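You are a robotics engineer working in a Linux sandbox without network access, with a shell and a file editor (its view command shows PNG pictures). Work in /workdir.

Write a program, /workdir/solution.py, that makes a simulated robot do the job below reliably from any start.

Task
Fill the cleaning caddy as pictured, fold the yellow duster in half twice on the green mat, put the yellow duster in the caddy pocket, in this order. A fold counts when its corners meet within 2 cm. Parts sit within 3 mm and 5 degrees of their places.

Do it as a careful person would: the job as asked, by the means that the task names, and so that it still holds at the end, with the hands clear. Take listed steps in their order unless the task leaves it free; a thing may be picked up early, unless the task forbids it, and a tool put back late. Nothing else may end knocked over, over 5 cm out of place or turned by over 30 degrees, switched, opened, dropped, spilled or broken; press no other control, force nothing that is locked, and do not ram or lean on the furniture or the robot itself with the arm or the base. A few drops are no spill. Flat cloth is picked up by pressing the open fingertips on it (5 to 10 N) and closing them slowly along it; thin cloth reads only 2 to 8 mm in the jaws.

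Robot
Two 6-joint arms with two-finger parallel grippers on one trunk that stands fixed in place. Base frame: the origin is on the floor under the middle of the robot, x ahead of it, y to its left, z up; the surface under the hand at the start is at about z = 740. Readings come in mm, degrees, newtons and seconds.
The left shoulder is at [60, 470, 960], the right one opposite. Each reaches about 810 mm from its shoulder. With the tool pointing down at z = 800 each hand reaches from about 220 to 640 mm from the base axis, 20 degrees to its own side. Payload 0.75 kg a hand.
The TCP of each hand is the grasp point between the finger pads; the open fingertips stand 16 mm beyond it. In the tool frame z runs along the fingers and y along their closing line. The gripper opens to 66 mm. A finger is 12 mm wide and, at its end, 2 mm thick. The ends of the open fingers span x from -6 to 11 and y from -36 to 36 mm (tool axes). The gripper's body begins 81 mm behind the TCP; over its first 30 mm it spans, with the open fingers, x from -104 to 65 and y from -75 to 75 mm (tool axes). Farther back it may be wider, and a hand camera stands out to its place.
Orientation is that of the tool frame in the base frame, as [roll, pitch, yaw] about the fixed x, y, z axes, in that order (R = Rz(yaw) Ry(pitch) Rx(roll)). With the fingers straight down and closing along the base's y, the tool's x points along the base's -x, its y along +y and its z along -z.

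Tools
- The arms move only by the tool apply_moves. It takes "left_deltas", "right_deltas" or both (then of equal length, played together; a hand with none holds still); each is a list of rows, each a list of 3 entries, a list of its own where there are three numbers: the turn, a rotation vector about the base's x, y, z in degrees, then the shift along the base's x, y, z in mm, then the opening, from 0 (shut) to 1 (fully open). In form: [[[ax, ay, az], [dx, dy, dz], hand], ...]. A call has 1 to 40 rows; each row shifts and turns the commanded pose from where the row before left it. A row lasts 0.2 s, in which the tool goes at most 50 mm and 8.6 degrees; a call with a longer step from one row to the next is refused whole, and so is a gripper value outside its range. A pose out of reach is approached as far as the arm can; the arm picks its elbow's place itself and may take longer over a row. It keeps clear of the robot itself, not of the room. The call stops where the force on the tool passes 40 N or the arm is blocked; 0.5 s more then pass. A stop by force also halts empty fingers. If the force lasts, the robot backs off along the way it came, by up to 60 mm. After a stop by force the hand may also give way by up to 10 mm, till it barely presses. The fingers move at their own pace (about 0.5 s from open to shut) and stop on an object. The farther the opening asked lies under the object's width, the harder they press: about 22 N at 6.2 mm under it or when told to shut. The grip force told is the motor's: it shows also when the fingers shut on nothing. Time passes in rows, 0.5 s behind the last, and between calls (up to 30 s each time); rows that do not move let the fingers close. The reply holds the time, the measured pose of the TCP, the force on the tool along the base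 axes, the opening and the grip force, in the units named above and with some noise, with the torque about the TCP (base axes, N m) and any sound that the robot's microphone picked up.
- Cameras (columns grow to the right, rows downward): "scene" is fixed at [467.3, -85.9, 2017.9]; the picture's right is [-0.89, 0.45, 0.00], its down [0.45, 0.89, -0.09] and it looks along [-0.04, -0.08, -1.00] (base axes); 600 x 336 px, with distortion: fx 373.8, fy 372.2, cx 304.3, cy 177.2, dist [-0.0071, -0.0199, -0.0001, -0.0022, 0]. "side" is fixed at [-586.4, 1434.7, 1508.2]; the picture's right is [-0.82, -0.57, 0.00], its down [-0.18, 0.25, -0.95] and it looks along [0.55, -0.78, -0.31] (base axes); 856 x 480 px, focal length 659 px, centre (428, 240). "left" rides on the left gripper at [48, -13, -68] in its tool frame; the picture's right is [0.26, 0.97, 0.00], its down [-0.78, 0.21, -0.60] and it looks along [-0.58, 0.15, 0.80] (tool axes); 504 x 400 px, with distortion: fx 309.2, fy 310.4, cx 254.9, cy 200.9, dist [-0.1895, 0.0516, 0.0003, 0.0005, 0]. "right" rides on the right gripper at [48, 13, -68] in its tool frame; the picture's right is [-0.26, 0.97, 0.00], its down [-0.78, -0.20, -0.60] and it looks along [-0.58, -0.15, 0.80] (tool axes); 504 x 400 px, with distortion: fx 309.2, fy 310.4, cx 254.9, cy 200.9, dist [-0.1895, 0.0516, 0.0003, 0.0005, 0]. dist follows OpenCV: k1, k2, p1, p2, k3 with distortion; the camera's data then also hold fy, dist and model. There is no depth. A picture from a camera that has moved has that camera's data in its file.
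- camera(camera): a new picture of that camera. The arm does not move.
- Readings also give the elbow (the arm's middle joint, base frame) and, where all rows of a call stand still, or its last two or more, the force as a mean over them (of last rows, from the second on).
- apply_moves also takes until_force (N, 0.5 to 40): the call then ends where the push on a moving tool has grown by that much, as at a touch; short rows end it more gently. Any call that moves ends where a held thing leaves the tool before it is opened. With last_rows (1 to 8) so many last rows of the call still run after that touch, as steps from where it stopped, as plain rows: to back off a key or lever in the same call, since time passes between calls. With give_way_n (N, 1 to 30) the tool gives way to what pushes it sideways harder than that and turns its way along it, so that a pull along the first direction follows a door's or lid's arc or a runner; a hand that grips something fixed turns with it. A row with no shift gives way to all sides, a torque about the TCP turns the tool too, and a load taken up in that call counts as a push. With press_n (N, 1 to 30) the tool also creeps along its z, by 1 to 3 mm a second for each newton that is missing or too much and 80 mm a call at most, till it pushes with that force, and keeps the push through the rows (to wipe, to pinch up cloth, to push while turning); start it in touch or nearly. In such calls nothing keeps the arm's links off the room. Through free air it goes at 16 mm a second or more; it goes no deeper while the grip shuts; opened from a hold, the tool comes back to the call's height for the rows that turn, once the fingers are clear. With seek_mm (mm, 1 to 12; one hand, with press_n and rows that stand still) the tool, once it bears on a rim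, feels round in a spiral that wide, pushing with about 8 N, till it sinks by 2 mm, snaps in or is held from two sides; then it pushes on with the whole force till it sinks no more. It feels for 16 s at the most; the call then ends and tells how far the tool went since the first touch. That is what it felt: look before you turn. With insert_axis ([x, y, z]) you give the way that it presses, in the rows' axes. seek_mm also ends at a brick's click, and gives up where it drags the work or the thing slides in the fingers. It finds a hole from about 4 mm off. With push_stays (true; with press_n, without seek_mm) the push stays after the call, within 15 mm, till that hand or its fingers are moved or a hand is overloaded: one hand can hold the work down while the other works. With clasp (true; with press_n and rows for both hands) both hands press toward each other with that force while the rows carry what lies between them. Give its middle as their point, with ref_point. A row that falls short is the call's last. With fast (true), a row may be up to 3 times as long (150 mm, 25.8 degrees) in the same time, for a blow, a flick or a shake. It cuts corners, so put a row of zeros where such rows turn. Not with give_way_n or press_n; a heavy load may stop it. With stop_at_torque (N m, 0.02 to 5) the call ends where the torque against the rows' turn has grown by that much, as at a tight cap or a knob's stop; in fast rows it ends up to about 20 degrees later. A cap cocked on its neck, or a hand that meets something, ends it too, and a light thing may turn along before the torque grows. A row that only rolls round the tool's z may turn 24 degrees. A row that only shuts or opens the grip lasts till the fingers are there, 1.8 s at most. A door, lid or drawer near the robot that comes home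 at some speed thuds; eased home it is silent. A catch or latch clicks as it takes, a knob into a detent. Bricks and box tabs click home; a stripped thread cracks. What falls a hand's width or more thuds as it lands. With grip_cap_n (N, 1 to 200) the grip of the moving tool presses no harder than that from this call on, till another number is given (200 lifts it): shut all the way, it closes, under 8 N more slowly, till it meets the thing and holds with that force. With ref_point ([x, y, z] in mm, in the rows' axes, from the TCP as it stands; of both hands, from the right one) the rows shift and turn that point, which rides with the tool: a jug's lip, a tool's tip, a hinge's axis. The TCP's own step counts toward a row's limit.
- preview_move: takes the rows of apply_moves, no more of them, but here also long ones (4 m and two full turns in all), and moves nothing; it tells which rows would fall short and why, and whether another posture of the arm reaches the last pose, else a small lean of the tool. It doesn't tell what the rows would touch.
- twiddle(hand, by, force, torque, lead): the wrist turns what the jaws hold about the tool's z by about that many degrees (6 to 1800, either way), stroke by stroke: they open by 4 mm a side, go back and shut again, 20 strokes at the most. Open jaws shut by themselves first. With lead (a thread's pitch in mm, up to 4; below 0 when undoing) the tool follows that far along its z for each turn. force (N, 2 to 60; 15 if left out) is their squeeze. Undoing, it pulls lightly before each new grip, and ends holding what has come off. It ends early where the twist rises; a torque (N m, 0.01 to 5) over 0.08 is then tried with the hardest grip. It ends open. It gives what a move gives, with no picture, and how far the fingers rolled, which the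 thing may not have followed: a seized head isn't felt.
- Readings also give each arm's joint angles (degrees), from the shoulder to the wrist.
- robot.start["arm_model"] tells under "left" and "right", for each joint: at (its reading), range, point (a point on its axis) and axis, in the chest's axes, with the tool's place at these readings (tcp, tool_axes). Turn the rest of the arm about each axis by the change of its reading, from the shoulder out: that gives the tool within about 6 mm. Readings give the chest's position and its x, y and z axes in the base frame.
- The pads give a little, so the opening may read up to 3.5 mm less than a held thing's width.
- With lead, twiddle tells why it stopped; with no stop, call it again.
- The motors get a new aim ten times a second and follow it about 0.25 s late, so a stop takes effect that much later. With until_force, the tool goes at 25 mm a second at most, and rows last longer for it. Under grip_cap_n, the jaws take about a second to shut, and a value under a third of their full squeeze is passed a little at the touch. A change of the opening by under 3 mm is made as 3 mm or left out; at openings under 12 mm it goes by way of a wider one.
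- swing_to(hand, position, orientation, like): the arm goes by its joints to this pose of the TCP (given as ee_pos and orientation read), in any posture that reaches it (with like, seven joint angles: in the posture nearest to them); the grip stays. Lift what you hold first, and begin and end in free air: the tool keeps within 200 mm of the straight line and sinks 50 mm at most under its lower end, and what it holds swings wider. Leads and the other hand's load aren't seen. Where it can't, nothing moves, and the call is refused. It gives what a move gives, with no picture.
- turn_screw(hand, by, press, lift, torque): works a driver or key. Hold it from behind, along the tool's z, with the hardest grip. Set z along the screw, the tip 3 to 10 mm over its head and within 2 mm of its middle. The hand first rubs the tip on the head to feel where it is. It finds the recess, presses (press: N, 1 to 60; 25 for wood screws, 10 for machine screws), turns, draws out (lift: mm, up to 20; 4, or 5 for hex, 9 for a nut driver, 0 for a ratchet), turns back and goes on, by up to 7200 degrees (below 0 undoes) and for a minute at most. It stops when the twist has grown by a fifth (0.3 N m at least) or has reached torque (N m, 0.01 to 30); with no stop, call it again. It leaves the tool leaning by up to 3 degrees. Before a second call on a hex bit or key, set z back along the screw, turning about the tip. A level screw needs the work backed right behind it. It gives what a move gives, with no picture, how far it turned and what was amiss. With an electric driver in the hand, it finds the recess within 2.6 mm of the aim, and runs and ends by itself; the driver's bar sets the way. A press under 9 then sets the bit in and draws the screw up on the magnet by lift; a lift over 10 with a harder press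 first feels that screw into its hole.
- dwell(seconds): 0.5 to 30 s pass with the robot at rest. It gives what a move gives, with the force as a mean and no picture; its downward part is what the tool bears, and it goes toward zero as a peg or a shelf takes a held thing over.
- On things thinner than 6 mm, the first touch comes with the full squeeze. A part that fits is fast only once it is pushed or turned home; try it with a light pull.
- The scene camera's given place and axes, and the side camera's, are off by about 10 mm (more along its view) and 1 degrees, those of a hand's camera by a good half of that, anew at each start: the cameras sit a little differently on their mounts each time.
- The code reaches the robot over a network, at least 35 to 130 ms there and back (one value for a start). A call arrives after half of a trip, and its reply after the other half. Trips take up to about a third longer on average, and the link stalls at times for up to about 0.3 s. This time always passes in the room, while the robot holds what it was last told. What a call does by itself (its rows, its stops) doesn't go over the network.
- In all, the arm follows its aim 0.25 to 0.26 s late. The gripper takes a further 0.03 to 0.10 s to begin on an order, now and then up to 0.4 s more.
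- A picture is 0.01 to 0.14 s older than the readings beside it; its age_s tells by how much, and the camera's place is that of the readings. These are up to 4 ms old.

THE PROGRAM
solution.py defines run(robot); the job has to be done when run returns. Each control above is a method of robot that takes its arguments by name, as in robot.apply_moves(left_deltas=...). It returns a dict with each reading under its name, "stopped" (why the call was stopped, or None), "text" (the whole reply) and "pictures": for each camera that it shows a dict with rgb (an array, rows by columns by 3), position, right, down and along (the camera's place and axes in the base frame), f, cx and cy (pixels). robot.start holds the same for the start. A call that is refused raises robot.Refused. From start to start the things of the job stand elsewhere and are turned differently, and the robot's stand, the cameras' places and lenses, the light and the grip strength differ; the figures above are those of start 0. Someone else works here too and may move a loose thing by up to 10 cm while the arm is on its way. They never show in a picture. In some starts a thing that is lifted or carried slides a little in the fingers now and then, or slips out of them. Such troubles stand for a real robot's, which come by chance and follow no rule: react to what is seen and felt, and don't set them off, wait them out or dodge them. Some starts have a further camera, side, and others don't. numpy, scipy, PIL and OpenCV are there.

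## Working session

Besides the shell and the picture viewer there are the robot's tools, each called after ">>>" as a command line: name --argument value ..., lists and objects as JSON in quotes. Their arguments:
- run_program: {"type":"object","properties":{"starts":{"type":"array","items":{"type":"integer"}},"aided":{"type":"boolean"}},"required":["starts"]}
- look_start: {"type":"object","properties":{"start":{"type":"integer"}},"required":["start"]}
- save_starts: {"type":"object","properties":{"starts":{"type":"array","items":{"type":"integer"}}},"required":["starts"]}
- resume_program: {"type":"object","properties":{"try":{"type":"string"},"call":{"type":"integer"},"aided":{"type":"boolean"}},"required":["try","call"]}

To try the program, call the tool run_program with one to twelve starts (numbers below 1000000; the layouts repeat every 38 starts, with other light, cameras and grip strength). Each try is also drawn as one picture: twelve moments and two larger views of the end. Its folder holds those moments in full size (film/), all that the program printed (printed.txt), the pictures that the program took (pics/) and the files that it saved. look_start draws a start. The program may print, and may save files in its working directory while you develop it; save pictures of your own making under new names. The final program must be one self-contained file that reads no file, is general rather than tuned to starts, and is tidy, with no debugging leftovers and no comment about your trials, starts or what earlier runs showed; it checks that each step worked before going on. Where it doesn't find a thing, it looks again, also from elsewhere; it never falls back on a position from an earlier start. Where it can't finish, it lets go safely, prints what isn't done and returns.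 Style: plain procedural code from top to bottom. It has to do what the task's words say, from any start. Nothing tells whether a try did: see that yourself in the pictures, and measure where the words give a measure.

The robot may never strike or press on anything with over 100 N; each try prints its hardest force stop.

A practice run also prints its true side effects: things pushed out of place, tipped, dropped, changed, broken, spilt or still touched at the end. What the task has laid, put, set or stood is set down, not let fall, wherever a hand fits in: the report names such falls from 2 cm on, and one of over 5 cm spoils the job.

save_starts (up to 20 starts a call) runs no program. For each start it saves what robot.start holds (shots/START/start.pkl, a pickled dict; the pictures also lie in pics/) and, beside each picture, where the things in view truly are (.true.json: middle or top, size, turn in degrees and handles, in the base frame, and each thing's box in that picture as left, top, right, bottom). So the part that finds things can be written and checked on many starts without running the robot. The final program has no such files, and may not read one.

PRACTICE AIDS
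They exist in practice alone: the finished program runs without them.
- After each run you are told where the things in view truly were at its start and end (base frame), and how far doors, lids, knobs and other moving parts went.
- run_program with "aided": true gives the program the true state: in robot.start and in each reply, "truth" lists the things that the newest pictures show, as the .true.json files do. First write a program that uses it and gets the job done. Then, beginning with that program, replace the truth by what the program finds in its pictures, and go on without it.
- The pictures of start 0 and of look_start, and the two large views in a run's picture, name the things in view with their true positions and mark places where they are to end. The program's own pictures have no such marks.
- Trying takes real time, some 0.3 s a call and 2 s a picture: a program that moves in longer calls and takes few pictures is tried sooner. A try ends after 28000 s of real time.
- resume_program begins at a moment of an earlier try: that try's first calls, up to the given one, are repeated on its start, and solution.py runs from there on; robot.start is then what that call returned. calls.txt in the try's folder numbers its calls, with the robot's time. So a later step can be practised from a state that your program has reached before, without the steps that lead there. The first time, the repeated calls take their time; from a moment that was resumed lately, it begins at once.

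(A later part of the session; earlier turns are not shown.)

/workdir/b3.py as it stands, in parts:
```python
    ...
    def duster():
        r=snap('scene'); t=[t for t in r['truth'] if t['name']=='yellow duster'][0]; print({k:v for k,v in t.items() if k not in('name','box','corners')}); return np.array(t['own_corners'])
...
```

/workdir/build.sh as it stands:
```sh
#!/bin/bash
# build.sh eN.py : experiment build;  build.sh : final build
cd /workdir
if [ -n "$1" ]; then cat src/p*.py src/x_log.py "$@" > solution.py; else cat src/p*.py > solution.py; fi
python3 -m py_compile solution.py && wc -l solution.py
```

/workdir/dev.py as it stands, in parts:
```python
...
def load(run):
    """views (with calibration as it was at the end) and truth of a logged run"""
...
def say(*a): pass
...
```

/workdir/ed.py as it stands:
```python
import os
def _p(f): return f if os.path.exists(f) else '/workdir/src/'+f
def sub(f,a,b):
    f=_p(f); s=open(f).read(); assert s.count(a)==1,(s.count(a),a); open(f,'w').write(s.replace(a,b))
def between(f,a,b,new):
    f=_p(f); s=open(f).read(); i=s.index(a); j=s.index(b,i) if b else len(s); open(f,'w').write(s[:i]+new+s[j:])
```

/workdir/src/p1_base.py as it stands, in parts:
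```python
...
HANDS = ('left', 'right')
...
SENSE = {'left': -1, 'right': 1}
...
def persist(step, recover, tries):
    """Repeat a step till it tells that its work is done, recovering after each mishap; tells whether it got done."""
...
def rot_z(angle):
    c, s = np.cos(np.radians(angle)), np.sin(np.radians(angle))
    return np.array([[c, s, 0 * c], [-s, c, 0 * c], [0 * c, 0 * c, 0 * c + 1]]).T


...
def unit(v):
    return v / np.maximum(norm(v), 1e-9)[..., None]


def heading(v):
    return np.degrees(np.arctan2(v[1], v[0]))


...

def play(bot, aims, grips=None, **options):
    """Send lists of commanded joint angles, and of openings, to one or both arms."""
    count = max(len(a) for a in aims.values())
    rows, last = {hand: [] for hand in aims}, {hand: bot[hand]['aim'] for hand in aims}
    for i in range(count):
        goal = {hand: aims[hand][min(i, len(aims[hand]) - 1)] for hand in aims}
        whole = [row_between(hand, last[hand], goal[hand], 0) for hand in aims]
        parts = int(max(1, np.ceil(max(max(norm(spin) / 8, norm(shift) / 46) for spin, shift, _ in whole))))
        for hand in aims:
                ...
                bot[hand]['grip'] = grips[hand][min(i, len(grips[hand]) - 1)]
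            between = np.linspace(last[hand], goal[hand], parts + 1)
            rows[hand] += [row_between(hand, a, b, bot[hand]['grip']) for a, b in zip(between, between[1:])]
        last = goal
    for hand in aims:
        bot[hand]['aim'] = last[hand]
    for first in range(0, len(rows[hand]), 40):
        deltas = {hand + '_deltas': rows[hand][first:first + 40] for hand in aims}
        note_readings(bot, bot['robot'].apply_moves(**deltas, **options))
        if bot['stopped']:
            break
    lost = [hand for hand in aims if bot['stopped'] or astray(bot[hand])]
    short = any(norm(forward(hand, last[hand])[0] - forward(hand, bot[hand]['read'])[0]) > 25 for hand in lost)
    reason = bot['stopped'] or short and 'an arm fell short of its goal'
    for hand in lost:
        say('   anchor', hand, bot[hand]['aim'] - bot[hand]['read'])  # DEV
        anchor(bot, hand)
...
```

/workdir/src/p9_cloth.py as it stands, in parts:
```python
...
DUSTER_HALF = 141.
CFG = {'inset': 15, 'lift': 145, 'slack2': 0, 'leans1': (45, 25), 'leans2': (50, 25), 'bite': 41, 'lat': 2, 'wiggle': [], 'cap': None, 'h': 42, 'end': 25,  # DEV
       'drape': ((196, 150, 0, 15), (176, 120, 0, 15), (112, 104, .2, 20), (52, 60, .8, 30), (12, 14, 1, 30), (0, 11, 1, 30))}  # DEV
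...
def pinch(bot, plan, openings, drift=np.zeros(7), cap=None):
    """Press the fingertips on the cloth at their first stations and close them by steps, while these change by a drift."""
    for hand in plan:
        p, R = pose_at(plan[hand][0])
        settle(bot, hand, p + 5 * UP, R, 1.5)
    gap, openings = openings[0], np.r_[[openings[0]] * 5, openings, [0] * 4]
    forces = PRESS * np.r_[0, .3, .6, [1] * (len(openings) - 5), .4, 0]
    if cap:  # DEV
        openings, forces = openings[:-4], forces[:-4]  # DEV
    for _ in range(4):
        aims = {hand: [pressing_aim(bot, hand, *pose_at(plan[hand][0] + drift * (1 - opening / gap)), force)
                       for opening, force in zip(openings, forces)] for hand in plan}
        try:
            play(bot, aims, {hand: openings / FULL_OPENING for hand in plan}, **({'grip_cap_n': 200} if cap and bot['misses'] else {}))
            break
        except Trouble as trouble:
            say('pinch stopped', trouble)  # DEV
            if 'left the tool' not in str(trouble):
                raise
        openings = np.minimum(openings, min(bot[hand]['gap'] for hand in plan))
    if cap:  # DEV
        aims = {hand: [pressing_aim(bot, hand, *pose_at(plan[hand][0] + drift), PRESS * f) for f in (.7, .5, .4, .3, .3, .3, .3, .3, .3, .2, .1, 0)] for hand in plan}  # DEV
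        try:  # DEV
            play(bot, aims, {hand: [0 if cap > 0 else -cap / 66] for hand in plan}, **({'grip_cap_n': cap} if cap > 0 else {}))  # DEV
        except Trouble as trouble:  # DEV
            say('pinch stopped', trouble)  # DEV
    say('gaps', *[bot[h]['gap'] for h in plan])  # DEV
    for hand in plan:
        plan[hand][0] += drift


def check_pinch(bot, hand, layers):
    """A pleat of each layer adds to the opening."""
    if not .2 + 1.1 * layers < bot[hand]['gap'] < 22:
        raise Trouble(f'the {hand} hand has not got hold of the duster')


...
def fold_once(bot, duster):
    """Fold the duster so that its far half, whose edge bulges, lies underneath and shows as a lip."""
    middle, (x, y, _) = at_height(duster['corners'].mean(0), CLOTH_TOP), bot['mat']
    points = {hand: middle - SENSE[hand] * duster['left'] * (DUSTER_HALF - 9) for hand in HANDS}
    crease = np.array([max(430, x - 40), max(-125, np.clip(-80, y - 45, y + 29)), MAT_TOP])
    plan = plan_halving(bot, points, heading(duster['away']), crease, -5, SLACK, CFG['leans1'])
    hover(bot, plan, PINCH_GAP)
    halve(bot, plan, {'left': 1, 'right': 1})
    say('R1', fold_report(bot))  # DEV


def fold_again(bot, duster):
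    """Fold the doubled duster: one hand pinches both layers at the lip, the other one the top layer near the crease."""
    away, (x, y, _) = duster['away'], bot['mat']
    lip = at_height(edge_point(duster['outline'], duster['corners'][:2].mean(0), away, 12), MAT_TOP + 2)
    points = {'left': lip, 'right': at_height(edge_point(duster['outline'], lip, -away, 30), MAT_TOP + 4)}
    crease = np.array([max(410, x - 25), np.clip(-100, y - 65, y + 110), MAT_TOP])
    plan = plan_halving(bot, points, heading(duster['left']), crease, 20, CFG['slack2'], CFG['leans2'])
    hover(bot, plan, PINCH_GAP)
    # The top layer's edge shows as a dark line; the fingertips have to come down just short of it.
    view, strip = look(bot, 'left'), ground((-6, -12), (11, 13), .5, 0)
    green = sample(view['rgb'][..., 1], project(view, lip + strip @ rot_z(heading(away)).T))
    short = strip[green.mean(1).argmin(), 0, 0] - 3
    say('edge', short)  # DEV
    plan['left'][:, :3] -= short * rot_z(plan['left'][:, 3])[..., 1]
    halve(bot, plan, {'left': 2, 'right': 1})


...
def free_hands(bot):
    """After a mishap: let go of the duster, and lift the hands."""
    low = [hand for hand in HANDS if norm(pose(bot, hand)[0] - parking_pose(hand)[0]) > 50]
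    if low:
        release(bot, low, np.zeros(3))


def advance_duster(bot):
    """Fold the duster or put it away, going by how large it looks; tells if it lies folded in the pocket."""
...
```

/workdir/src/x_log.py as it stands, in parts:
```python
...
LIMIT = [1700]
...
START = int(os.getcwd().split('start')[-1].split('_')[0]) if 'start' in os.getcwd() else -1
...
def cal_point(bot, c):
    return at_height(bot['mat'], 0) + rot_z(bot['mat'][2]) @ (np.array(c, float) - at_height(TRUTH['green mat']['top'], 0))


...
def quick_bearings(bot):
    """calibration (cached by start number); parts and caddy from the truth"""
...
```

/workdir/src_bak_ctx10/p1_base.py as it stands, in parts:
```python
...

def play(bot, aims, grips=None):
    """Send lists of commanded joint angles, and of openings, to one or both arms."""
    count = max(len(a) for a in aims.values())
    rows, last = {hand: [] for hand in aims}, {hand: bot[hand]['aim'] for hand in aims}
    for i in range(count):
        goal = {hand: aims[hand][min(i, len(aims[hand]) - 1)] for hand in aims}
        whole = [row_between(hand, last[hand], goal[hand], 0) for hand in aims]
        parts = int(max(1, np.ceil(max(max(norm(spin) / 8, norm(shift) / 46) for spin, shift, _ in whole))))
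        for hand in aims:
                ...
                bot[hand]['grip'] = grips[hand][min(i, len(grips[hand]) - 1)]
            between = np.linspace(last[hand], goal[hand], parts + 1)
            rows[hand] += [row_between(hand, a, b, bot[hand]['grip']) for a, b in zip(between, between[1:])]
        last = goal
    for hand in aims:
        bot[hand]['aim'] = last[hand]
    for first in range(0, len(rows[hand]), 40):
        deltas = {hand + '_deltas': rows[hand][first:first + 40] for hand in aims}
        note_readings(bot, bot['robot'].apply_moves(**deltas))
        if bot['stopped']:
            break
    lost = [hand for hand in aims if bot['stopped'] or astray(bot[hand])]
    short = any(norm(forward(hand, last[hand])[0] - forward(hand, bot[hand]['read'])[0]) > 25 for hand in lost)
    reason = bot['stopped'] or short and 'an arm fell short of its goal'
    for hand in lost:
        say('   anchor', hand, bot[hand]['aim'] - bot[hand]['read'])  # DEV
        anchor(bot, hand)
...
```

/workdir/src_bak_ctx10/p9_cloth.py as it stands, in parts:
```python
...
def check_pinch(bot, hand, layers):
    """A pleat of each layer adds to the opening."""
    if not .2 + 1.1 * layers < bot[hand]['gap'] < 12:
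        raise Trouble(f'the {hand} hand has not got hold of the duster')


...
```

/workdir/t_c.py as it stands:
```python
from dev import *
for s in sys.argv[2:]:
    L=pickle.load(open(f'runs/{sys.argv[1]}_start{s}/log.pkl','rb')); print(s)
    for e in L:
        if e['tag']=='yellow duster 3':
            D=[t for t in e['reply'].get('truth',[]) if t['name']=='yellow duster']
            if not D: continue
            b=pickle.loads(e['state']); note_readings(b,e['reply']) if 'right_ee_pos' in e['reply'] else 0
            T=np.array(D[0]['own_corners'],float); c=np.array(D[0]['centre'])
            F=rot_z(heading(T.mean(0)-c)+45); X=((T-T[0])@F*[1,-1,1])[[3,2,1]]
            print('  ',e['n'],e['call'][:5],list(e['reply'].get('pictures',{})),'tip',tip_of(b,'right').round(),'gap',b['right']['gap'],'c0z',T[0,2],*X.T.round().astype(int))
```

View /tmp/v.png

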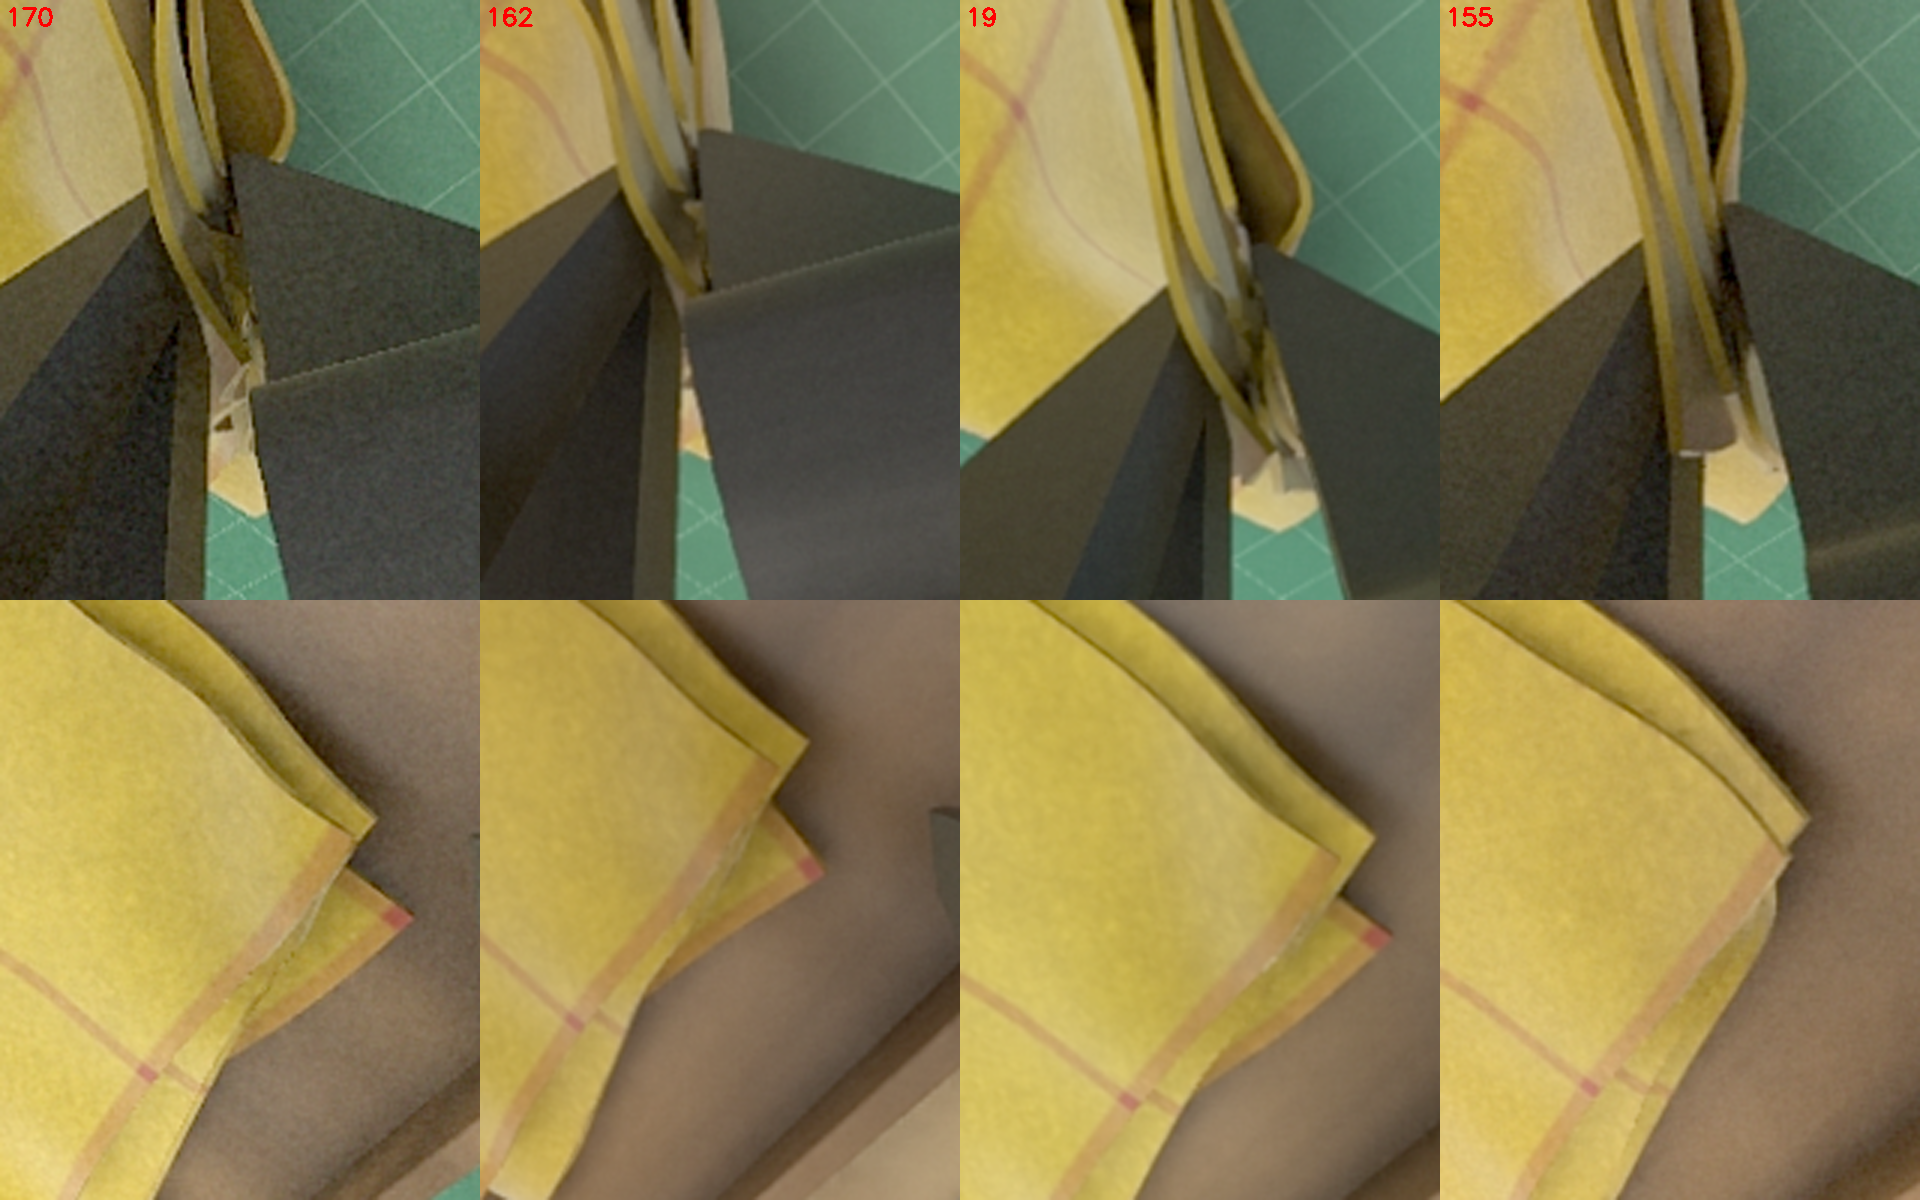

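```bash
cd /workdir && diff <(sed -n '/def plan_pocketing/,/def overhang/p' runs/049_start7/solution.py) <(sed -n '/def plan_pocketing/,/def overhang/p' solution.py) | cut -c1-260; diff <(sed -n '/^def pinch/,/def check_pinch/p' runs/049_start7/solution.py) <(sed -n '/^def pinch/,/def check_pinch/p' solution.py) | cut -c1-200; grep -n "^CFG" -A1 runs/049_start7/solution.py; python3 t_c.py 049 22 175 0 162 19| cut -c1-200 | grep -v "gap 5[0-9]\|scene\|right\| 100[0-9]\.\| 8[56][0-9]\.\]"
```

```text
5c5
<     lifting = [(held + outward * CORNER_GAP / 2, across, lean, 0), (held - outward * 25 + 70 * UP, across, 0, 30),
---
>     lifting = [(held + outward * (CFG['bite'] + 10) / 2, across, lean, 0), (held - outward * 25 + 70 * UP, across, 0, 30),
11,12c11,12
<             laying = [(pocket + along * ahead + up * UP, across + swing, slant, 35) for ahead, up, slant in
<                       ((-102, 209, 0), (-100, 174, 0), (-93, 142, 10), (-40, 120, 15), (23, 65, 20), (36, 49, 25), (46, 42, 25))]
---
>             laying = [(pocket + along * (ahead - (CFG['bite'] - 41) * (ahead > 0)) + (up - (CFG['bite'] - 41) * (ahead < 0)) * UP, across + swing, slant, 35) for ahead, up, slant in
>                       ((-102, 209, 0), (-100, 174, 0), (-93, 142, .4 * CFG['end']), (-40, 120, .6 * CFG['end']), (23, max(65, CFG['h'] + 15), .8 * CFG['end']), (50 - CFG['h'] / 3, 7 + CFG['h'], CFG['end']), (60 - CFG['h'] / 3, CFG['h'], CFG['end']))]
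15c15
<             cost, plan = plan_stations(bot, {'right': lifting + carrying + laying}, CORNER_GAP)
---
>             cost, plan = plan_stations(bot, {'right': lifting + carrying + laying}, CORNER_GAP, 2)
25a26
>     look(bot, 'right')  # DEV
33,34c34,35
<     apex = duster['outline'][reach > reach.max() - 12].mean(0) - 4 * np.cross(UP, outward)
<     held = at_height(apex + outward * (reach.max() - apex @ outward - CORNER_BITE), MAT_TOP + 3)
---
>     apex = duster['outline'][reach > reach.max() - 12].mean(0) - CFG['lat'] * np.cross(UP, outward)
>     held = at_height(apex + outward * (reach.max() - apex @ outward - CFG['bite']), MAT_TOP + 3)
37c38,42
<     pinch(bot, plan, CORNER_GAP, np.r_[-outward * CORNER_GAP / 2, 0, 7, 0, 0])
---
>     hover(bot, plan, CFG['bite'] + 10)
>     gap, openings = CFG['bite'] + 10, []
>     for low, back in CFG['wiggle']:
>         openings, gap = np.r_[openings, np.linspace(gap, low, 5), low, back, back], back
>     pinch(bot, plan, np.r_[openings, np.linspace(gap, 14, int((gap - 14) / 5) + 1)], np.r_[-outward * (CFG['bite'] + 10) / 2, 0, 7, 0, 0], CFG['cap'])
1,7c1,4
< def pinch(bot, plan, gap, drift=np.zeros(7)):
<     """Press the open fingertips on the cloth at their first stations and close them, while these change by a drift."""
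<     tools = {hand: pose_at(plan[hand][0]) for hand in plan}
<     for hand, (p, R) in tools.items():
<         travel(bot, hand, raised(hand, p, R, p[2] + 40), obstacles(bot), gap=gap)
<     follow(bot, {hand: line(hand, pose(bot, hand), (p + 5 * UP, R), 8) for hand, (p, R) in tools.items()})
<     for hand, (p, R) in tools.items():
---
> def pinch(bot, plan, openings, drift=np.zeros(7), cap=None):
>     """Press the fingertips on the cloth at their first stations and close them by steps, while these change by a drift."""
>     for hand in plan:
>         p, R = pose_at(plan[hand][0])
9,15c6,9
<     stray = np.sum(cloth_in_view(bot)[1] > cv2.dilate(bot['duster']['mask'], np.ones((13, 13))))
<     say('stray', stray)  # DEV
<     TAG[0] == 'yellow duster 2' and look(bot, 'left')  # DEV
<     if stray > 500:
<         raise Trouble('the duster is not where it was')
<     openings = np.r_[[gap] * 6, np.linspace(gap, 14, 8)[1:], [0] * 4]
<     forces = PRESS * np.r_[0, .3, .6, [1] * 12, .4, 0]
---
>     gap, openings = openings[0], np.r_[[openings[0]] * 5, openings, [0] * 4]
>     forces = PRESS * np.r_[0, .3, .6, [1] * (len(openings) - 5), .4, 0]
>     if cap:  # DEV
>         openings, forces = openings[:-4], forces[:-4]  # DEV
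20c14
<             play(bot, aims, {hand: openings / FULL_OPENING for hand in plan})
---
>             play(bot, aims, {hand: openings / FULL_OPENING for hand in plan}, **({'grip_cap_n': 200} if cap and bot['misses'] else {}))
26a21,26
>     if cap:  # DEV
>         aims = {hand: [pressing_aim(bot, hand, *pose_at(plan[hand][0] + drift), PRESS * f) for f in (.7, .5, .4, .3, .3, .3, .3, .3, .3, .2, .1, 0)] for hand in plan}  # DEV
>         try:  # DEV
>             play(bot, aims, {hand: [0 if cap > 0 else -cap / 66] for hand in plan}, **({'grip_cap_n': cap} if cap > 0 else {}))  # DEV
>         except Trouble as trouble:  # DEV
>             say('pinch stopped', trouble)  # DEV
1707:CFG = {'inset': 5, 'lift': 145, 'slack2': 0, 'leans1': (15, 25), 'leans2': (15, 25),  # DEV
1708-       'drape': ((196, 150, 0, 30), (176, 120, 0, 30), (112, 104, 0, 30), (52, 60, .6, 30), (12, 14, 1, 30), (0, 11, 1, 30))}  # DEV
22
   39 apply [] tip [333. -64. 744.] gap 5.3 c0z 749.0 [ 4  7 10] [-5 -6  0] [-3  3 25]
   40 apply [] tip [362. -79. 814.] gap 3.7 c0z 820.0 [5 8 6] [-4 -6 -3] [-3  2 27]
   42 apply [] tip [ 500. -406.  950.] gap 3.7 c0z 955.0 [ 7 10  7] [2 3 3] [-2  3 28]
   43 apply [] tip [ 509. -433.  954.] gap 3.7 c0z 959.0 [5 9 6] [2 3 4] [-3  3 28]
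   44 apply [] tip [ 383. -354.  789.] gap 3.7 c0z 793.0 [ 4  8 14] [-5 -5  5] [-2  3 25]
   45 apply [] tip [ 364. -341.  791.] gap 65.8 c0z 747.0 [-5  1 -2] [-9 -4 -5] [1 2 5]
175
   46 apply [] tip [ 304. -105.  745.] gap 4.0 c0z 748.0 [2 9 3] [-3 -7 -1] [ 0 17  9]
   47 apply [] tip [ 331. -120.  815.] gap 4.0 c0z 818.0 [2 7 2] [-1 -8 -1] [ 0 17  9]
   49 apply [] tip [ 446. -447.  950.] gap 4.0 c0z 954.0 [ 2 11  2] [-1 -1 -1] [ 0 17  9]
   50 apply [] tip [ 450. -469.  953.] gap 4.0 c0z 957.0 [ 3 11  3] [0 0 0] [-1 17  9]
   51 apply [] tip [ 343. -366.  788.] gap 4.0 c0z 791.0 [ 1 13  4] [-2 -2  0] [ 0 16  9]
   52 apply [] tip [ 326. -347.  789.] gap 65.7 c0z 747.0 [ 7 10 -3] [-9 -7 -5] [0 8 8]
0
   44 apply [] tip [ 306. -104.  746.] gap 4.2 c0z 748.0 [ 2 12  9] [-4 -7 -5] [ 0 18 25]
   45 apply [] tip [ 333. -119.  814.] gap 4.2 c0z 818.0 [ 2 11  7] [-2 -7 -8] [ 0 18 24]
   47 apply [] tip [ 465. -476.  943.] gap 4.2 c0z 948.0 [ 4 13 10] [-1  0 -2] [ 0 19 25]
   48 apply [] tip [ 492. -601.  953.] gap 4.2 c0z 959.0 [ 4 13 11] [0 4 1] [ 0 19 25]
   49 apply [] tip [ 395. -493.  788.] gap 4.2 c0z 792.0 [ 2 15 13] [-2 -1  0] [ 0 17 24]
   50 apply [] tip [ 378. -474.  788.] gap 66.1 c0z 747.0 [-3  6 -4] [-9 -6 -7] [ 1 14 15]
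162
   42 apply [] tip [338. -63. 744.] gap 4.8 c0z 748.0 [4 6 4] [-5 -5 -2] [-3  3 27]
   43 apply [] tip [364. -78. 814.] gap 4.6 c0z 817.0 [4 5 0] [-4 -5 -5] [-2  4 27]
   45 apply [] tip [ 437. -390.  954.] gap 4.4 c0z 958.0 [6 7 6] [ 1  2 -2] [-3  4 27]
   46 apply [] tip [ 436. -391.  954.] gap 4.4 c0z 958.0 [6 8 6] [ 2  2 -2] [-3  4 27]
   47 apply [] tip [ 346. -276.  787.] gap 4.4 c0z 790.0 [3 7 8] [-5 -4  3] [-2  4 27]
   48 apply [] tip [ 331. -256.  787.] gap 66.0 c0z 747.0 [ 1 10  3] [-18  -3  -1] [ 0 13 17]
19
   43 apply [] tip [ 335. -103.  745.] gap 5.0 c0z 750.0 [ 2 13  9] [ -5 -10  -2] [-4  9 21]
   44 apply [] tip [ 360. -118.  814.] gap 4.8 c0z 821.0 [ 4 12  6] [-4 -8 -4] [-5 16 21]
   46 apply [] tip [ 504. -470.  943.] gap 4.8 c0z 950.0 [ 5 14  8] [-1  0  1] [-5 16 21]
   47 apply [] tip [ 539. -601.  954.] gap 4.8 c0z 961.0 [ 4 13  6] [1 5 3] [-5 16 22]
   48 apply [] tip [ 423. -512.  788.] gap 4.8 c0z 793.0 [ 2 16 10] [-4 -3  3] [-3 16 21]
   49 apply [] tip [ 404. -496.  789.] gap 66.0 c0z 747.0 [-4 10  1] [-18  -3  -4] [ 1 16 17]
```

```bash
cd /workdir && cat > /tmp/ed1.py <<'EOF'
from ed import *
f='src/p9_cloth.py'
s=open(f).read()
a=s.index("    if cap:  # DEV\n        openings"); b=s.index("    for _ in range(4):\n        aims")
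s=s[:a]+s[b:]
a=s.index("    if cap:  # DEV\n        aims"); b=s.index("    say('gaps'")
s=s[:a]+s[b:]
open(f,'w').write(s)
sub(f,", **({'grip_cap_n': 200} if cap and bot['misses'] else {}))",")")
sub(f,", cap=None):","):")
sub(f,", CFG['cap'])",")")
sub(f,"'cap': None,","'b1': 0, 's1': 0, 'tn': 0, 'tf': 0,")
sub(f,"'lat': 2,","'lat': 4,")
sub(f,"< bot[hand]['gap'] < 22:","< bot[hand]['gap'] < 12:")
sub(f,"points = {hand: middle - SENSE[hand] * duster['left'] * (DUSTER_HALF - 9) for hand in HANDS}",
 "points = {hand: middle - SENSE[hand] * duster['left'] * (DUSTER_HALF - 9) + duster['away'] * (CFG['b1'] - SENSE[hand] * CFG['s1']) for hand in HANDS}")
sub(f,"    crease = np.array([max(410, x - 25)","    points = {hand: points[hand] + duster['left'] * t for hand, t in zip(HANDS, (CFG['tn'], CFG['tf']))}\n    crease = np.array([max(410, x - 25)")
f='src/p1_base.py'
sub(f,"def play(bot, aims, grips=None, **options):","def play(bot, aims, grips=None):")
sub(f,"apply_moves(**deltas, **options))","apply_moves(**deltas))")
EOF
PYTHONPATH=. python3 /tmp/ed1.py && grep -n "^SENSE\|^HANDS" src/p1_base.py && cat > e36.py <<'EOF'


def experiment(bot):
    LIMIT[0] = 400
    k = STARTS.index(START) % 4
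    CFG['s1'], CFG['b1'], CFG['tn'], CFG['tf'], CFG['lat'] = [(3, 1.5, -2, -5.5, 0), (0, 2.5, -2, -5.5, 1), (3, 0, 0, -3.5, 2), (0, 0, 0, 0, 7)][k]
    quick_bearings(bot)
    say('cfg', k)
    persist(lambda: advance_duster(bot), lambda: free_hands(bot), 4)


STARTS = [168, 155, 162, 154, 170, 175, 0, 1, 7, 19, 22, 9]
EOF
./build.sh e36.py; cat > t_ap.py <<'EOF'
# where the apex found lies relative to the true corners
from dev import *
for d in sorted(glob.glob(f'runs/{sys.argv[1]}_start*')):
    L=pickle.load(open(d+'/log.pkl','rb'))
    E=[e for e in L if e['tag']=='yellow duster 3' and 'state' in e]
    if not E: continue
    b=pickle.loads(E[0]['state']); duster=b['duster']
    outward = unit(duster['left'] - duster['away']); reach = duster['outline'] @ outward
    apex = duster['outline'][reach > reach.max() - 12].mean(0); apex=apex+outward*(reach.max()-apex@outward)
    D=[t for t in E[0]['reply'].get('truth',[]) if t['name']=='yellow duster'][0]
    T=np.array([cal_point(b,c) for c in D['own_corners']])
    X=(T[[0,3,2,1]]-apex)@rot_z(heading(outward))
    print(d[14:],'diag',X[:,0].round(),'lat',X[:,1].round())
EOF
grep -n "^import\|^from" dev.py; python3 t_ap.py 052
```

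```text
15:HANDS = ('left', 'right')
17:SENSE = {'left': -1, 'right': 1}
2242 solution.py
2:import glob,pickle,json,sys,numpy as np,cv2
5:from mont import montTraceback (most recent call last):
  File "/workdir/t_ap.py", line 11, in <module>
    T=np.array([cal_point(b,c) for c in D['own_corners']])
                ^^^^^^^^^
NameError: name 'cal_point' is not defined
```

```bash
cd /workdir && cat dev.py | head -12; grep -n "def cal_point" -A12 src/x_log.py; grep -n "def true_corners" -A4 src/x_log.py
```

```text
"""offline helpers: exec the src parts into one namespace"""
import glob,pickle,json,sys,numpy as np,cv2
np.set_printoptions(precision=2,suppress=True,linewidth=200)
for f in sorted(glob.glob('/workdir/src/p*.py')): exec(compile(open(f).read(),f,'exec'),globals())
from mont import mont
def fakebot():
    return {'gains':{},**{h:dict(errors=0*ERROR_SPREAD,gap=66.) for h in HANDS}}
def bgr(v): return np.clip(v['rgb'][...,::-1],0,255).astype(np.uint8).copy()
def dots(im,uv,col=(0,0,255),s=1,r=1):
    for u in np.asarray(uv).reshape(-1,2):
        if np.all(np.abs(u)<3000): cv2.circle(im,(int(round((u[0]+.5)*s*16-8)),int(round((u[1]+.5)*s*16-8))),int(r*16),col,-1,cv2.LINE_AA,4)
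    return im
89:def cal_point(bot, c):
90-    return at_height(bot['mat'], 0) + rot_z(bot['mat'][2]) @ (np.array(c, float) - at_height(TRUTH['green mat']['top'], 0))
91-
92-
93-def true_corners(bot):
94-    return np.array([cal_point(bot, c) for c in TRUTH['yellow duster']['own_corners']])
95-
96-
97-def quick_bearings(bot):
98-    """calibration (cached by start number); parts and caddy from the truth"""
99-    import glob
100-    bot.update({'leaflet': behind_mat(np.array([400., 0, 0])), 'parts': {}, 'filled': [], 'last seen': {}})
101-    park(bot, HANDS, unexplored(bot))
93:def true_corners(bot):
94-    return np.array([cal_point(bot, c) for c in TRUTH['yellow duster']['own_corners']])
95-
96-
97-def quick_bearings(bot):
```

```bash
cd /workdir && sed -i "s/    T=np.array(\[cal_point(b,c) for c in D\['own_corners'\]\])/    M=[t for t in E[0]['reply']['truth'] if t['name']=='green mat'][0]['top']; T=np.array([at_height(b['mat'],0)+rot_z(b['mat'][2])@(np.array(c,float)-at_height(np.array(M,float),0)) for c in D['own_corners']])/" t_ap.py; python3 t_ap.py 052; python3 t_ap.py 049
```

```text
0 diag [ 2. -0.  4. -1.] lat [-8. -1.  2. -1.]
1 diag [-3.  1.  3. -3.] lat [-8. -4. -0. -3.]
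154 diag [-4. -4.  4. -5.] lat [-9. -2. -1. -2.]
155 diag [-5.  1.  3. -4.] lat [-3. -4. -0. -1.]
162 diag [-4. -4.  4. -5.] lat [-8.  0. -1. -0.]
168 diag [-6. -4.  4. -3.] lat [-8. -2. -1.  1.]
170 diag [-4. -3.  3. -4.] lat [-10.   1.  -1.  -1.]
175 diag [-2. -2.  4. -4.] lat [-9. -2. -1. -8.]
19 diag [-3. -4.  4. -3.] lat [-12.   5.   2.  -2.]
22 diag [-4. -0.  5. -2.] lat [-13.  -1.  -0.  -3.]
7 diag [-5. -5.  4. -4.] lat [-9.  2. -1. -4.]
9 diag [-2. -1.  5. -2.] lat [-12.  -2.   1.  -5.]
0 diag [ 2. -0.  3. -2.] lat [-9. -4.  4. -1.]
1 diag [-0. -0.  4. -3.] lat [-8.  1.  2. -3.]
154 diag [-4. -5.  4. -2.] lat [-11.  -1.   1.  -3.]
155 diag [-1. -2.  2. -2.] lat [-8. -6.  1. -7.]
162 diag [-4. -4.  4. -4.] lat [-8. -1. -2. -7.]
168 diag [-6. -4.  4. -4.] lat [-9.  1. -1. -3.]
170 diag [-6. -6.  2. -4.] lat [-6.  1.  0. -8.]
175 diag [ 0.  1.  3. -0.] lat [-8. -5.  3. -6.]
19 diag [-3. -2.  4. -1.] lat [-9. -2.  1. -4.]
22 diag [-1. -1.  5.  0.] lat [-10.  -2.  -0.  -6.]
7 diag [-3. -5.  3. -4.] lat [-12.   3.   0.  -3.]
9 diag [1. 0. 5. 2.] lat [-7. -2.  0. -0.]
```

```bash
cd /workdir && cat > e36.py <<'EOF'


def experiment(bot):
    LIMIT[0] = 400
    k = STARTS.index(START) % 4
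    CFG['s1'], CFG['b1'], CFG['tn'], CFG['tf'], CFG['lat'], CFG['bite'] = [(3, 1.5, -2, -5.5, 0, 36), (0, 2.5, -2, -5.5, -1, 36), (3, 0, 0, -3.5, 1, 38), (0, 0, 0, 0, 6, 41)][k]
    quick_bearings(bot)
    say('cfg', k)
    persist(lambda: advance_duster(bot), lambda: free_hands(bot), 3)


STARTS = [168, 155, 162, 154, 170, 175, 0, 1, 7, 19, 22, 9]
EOF
./build.sh e36.py
```

```text
2242 solution.py
```

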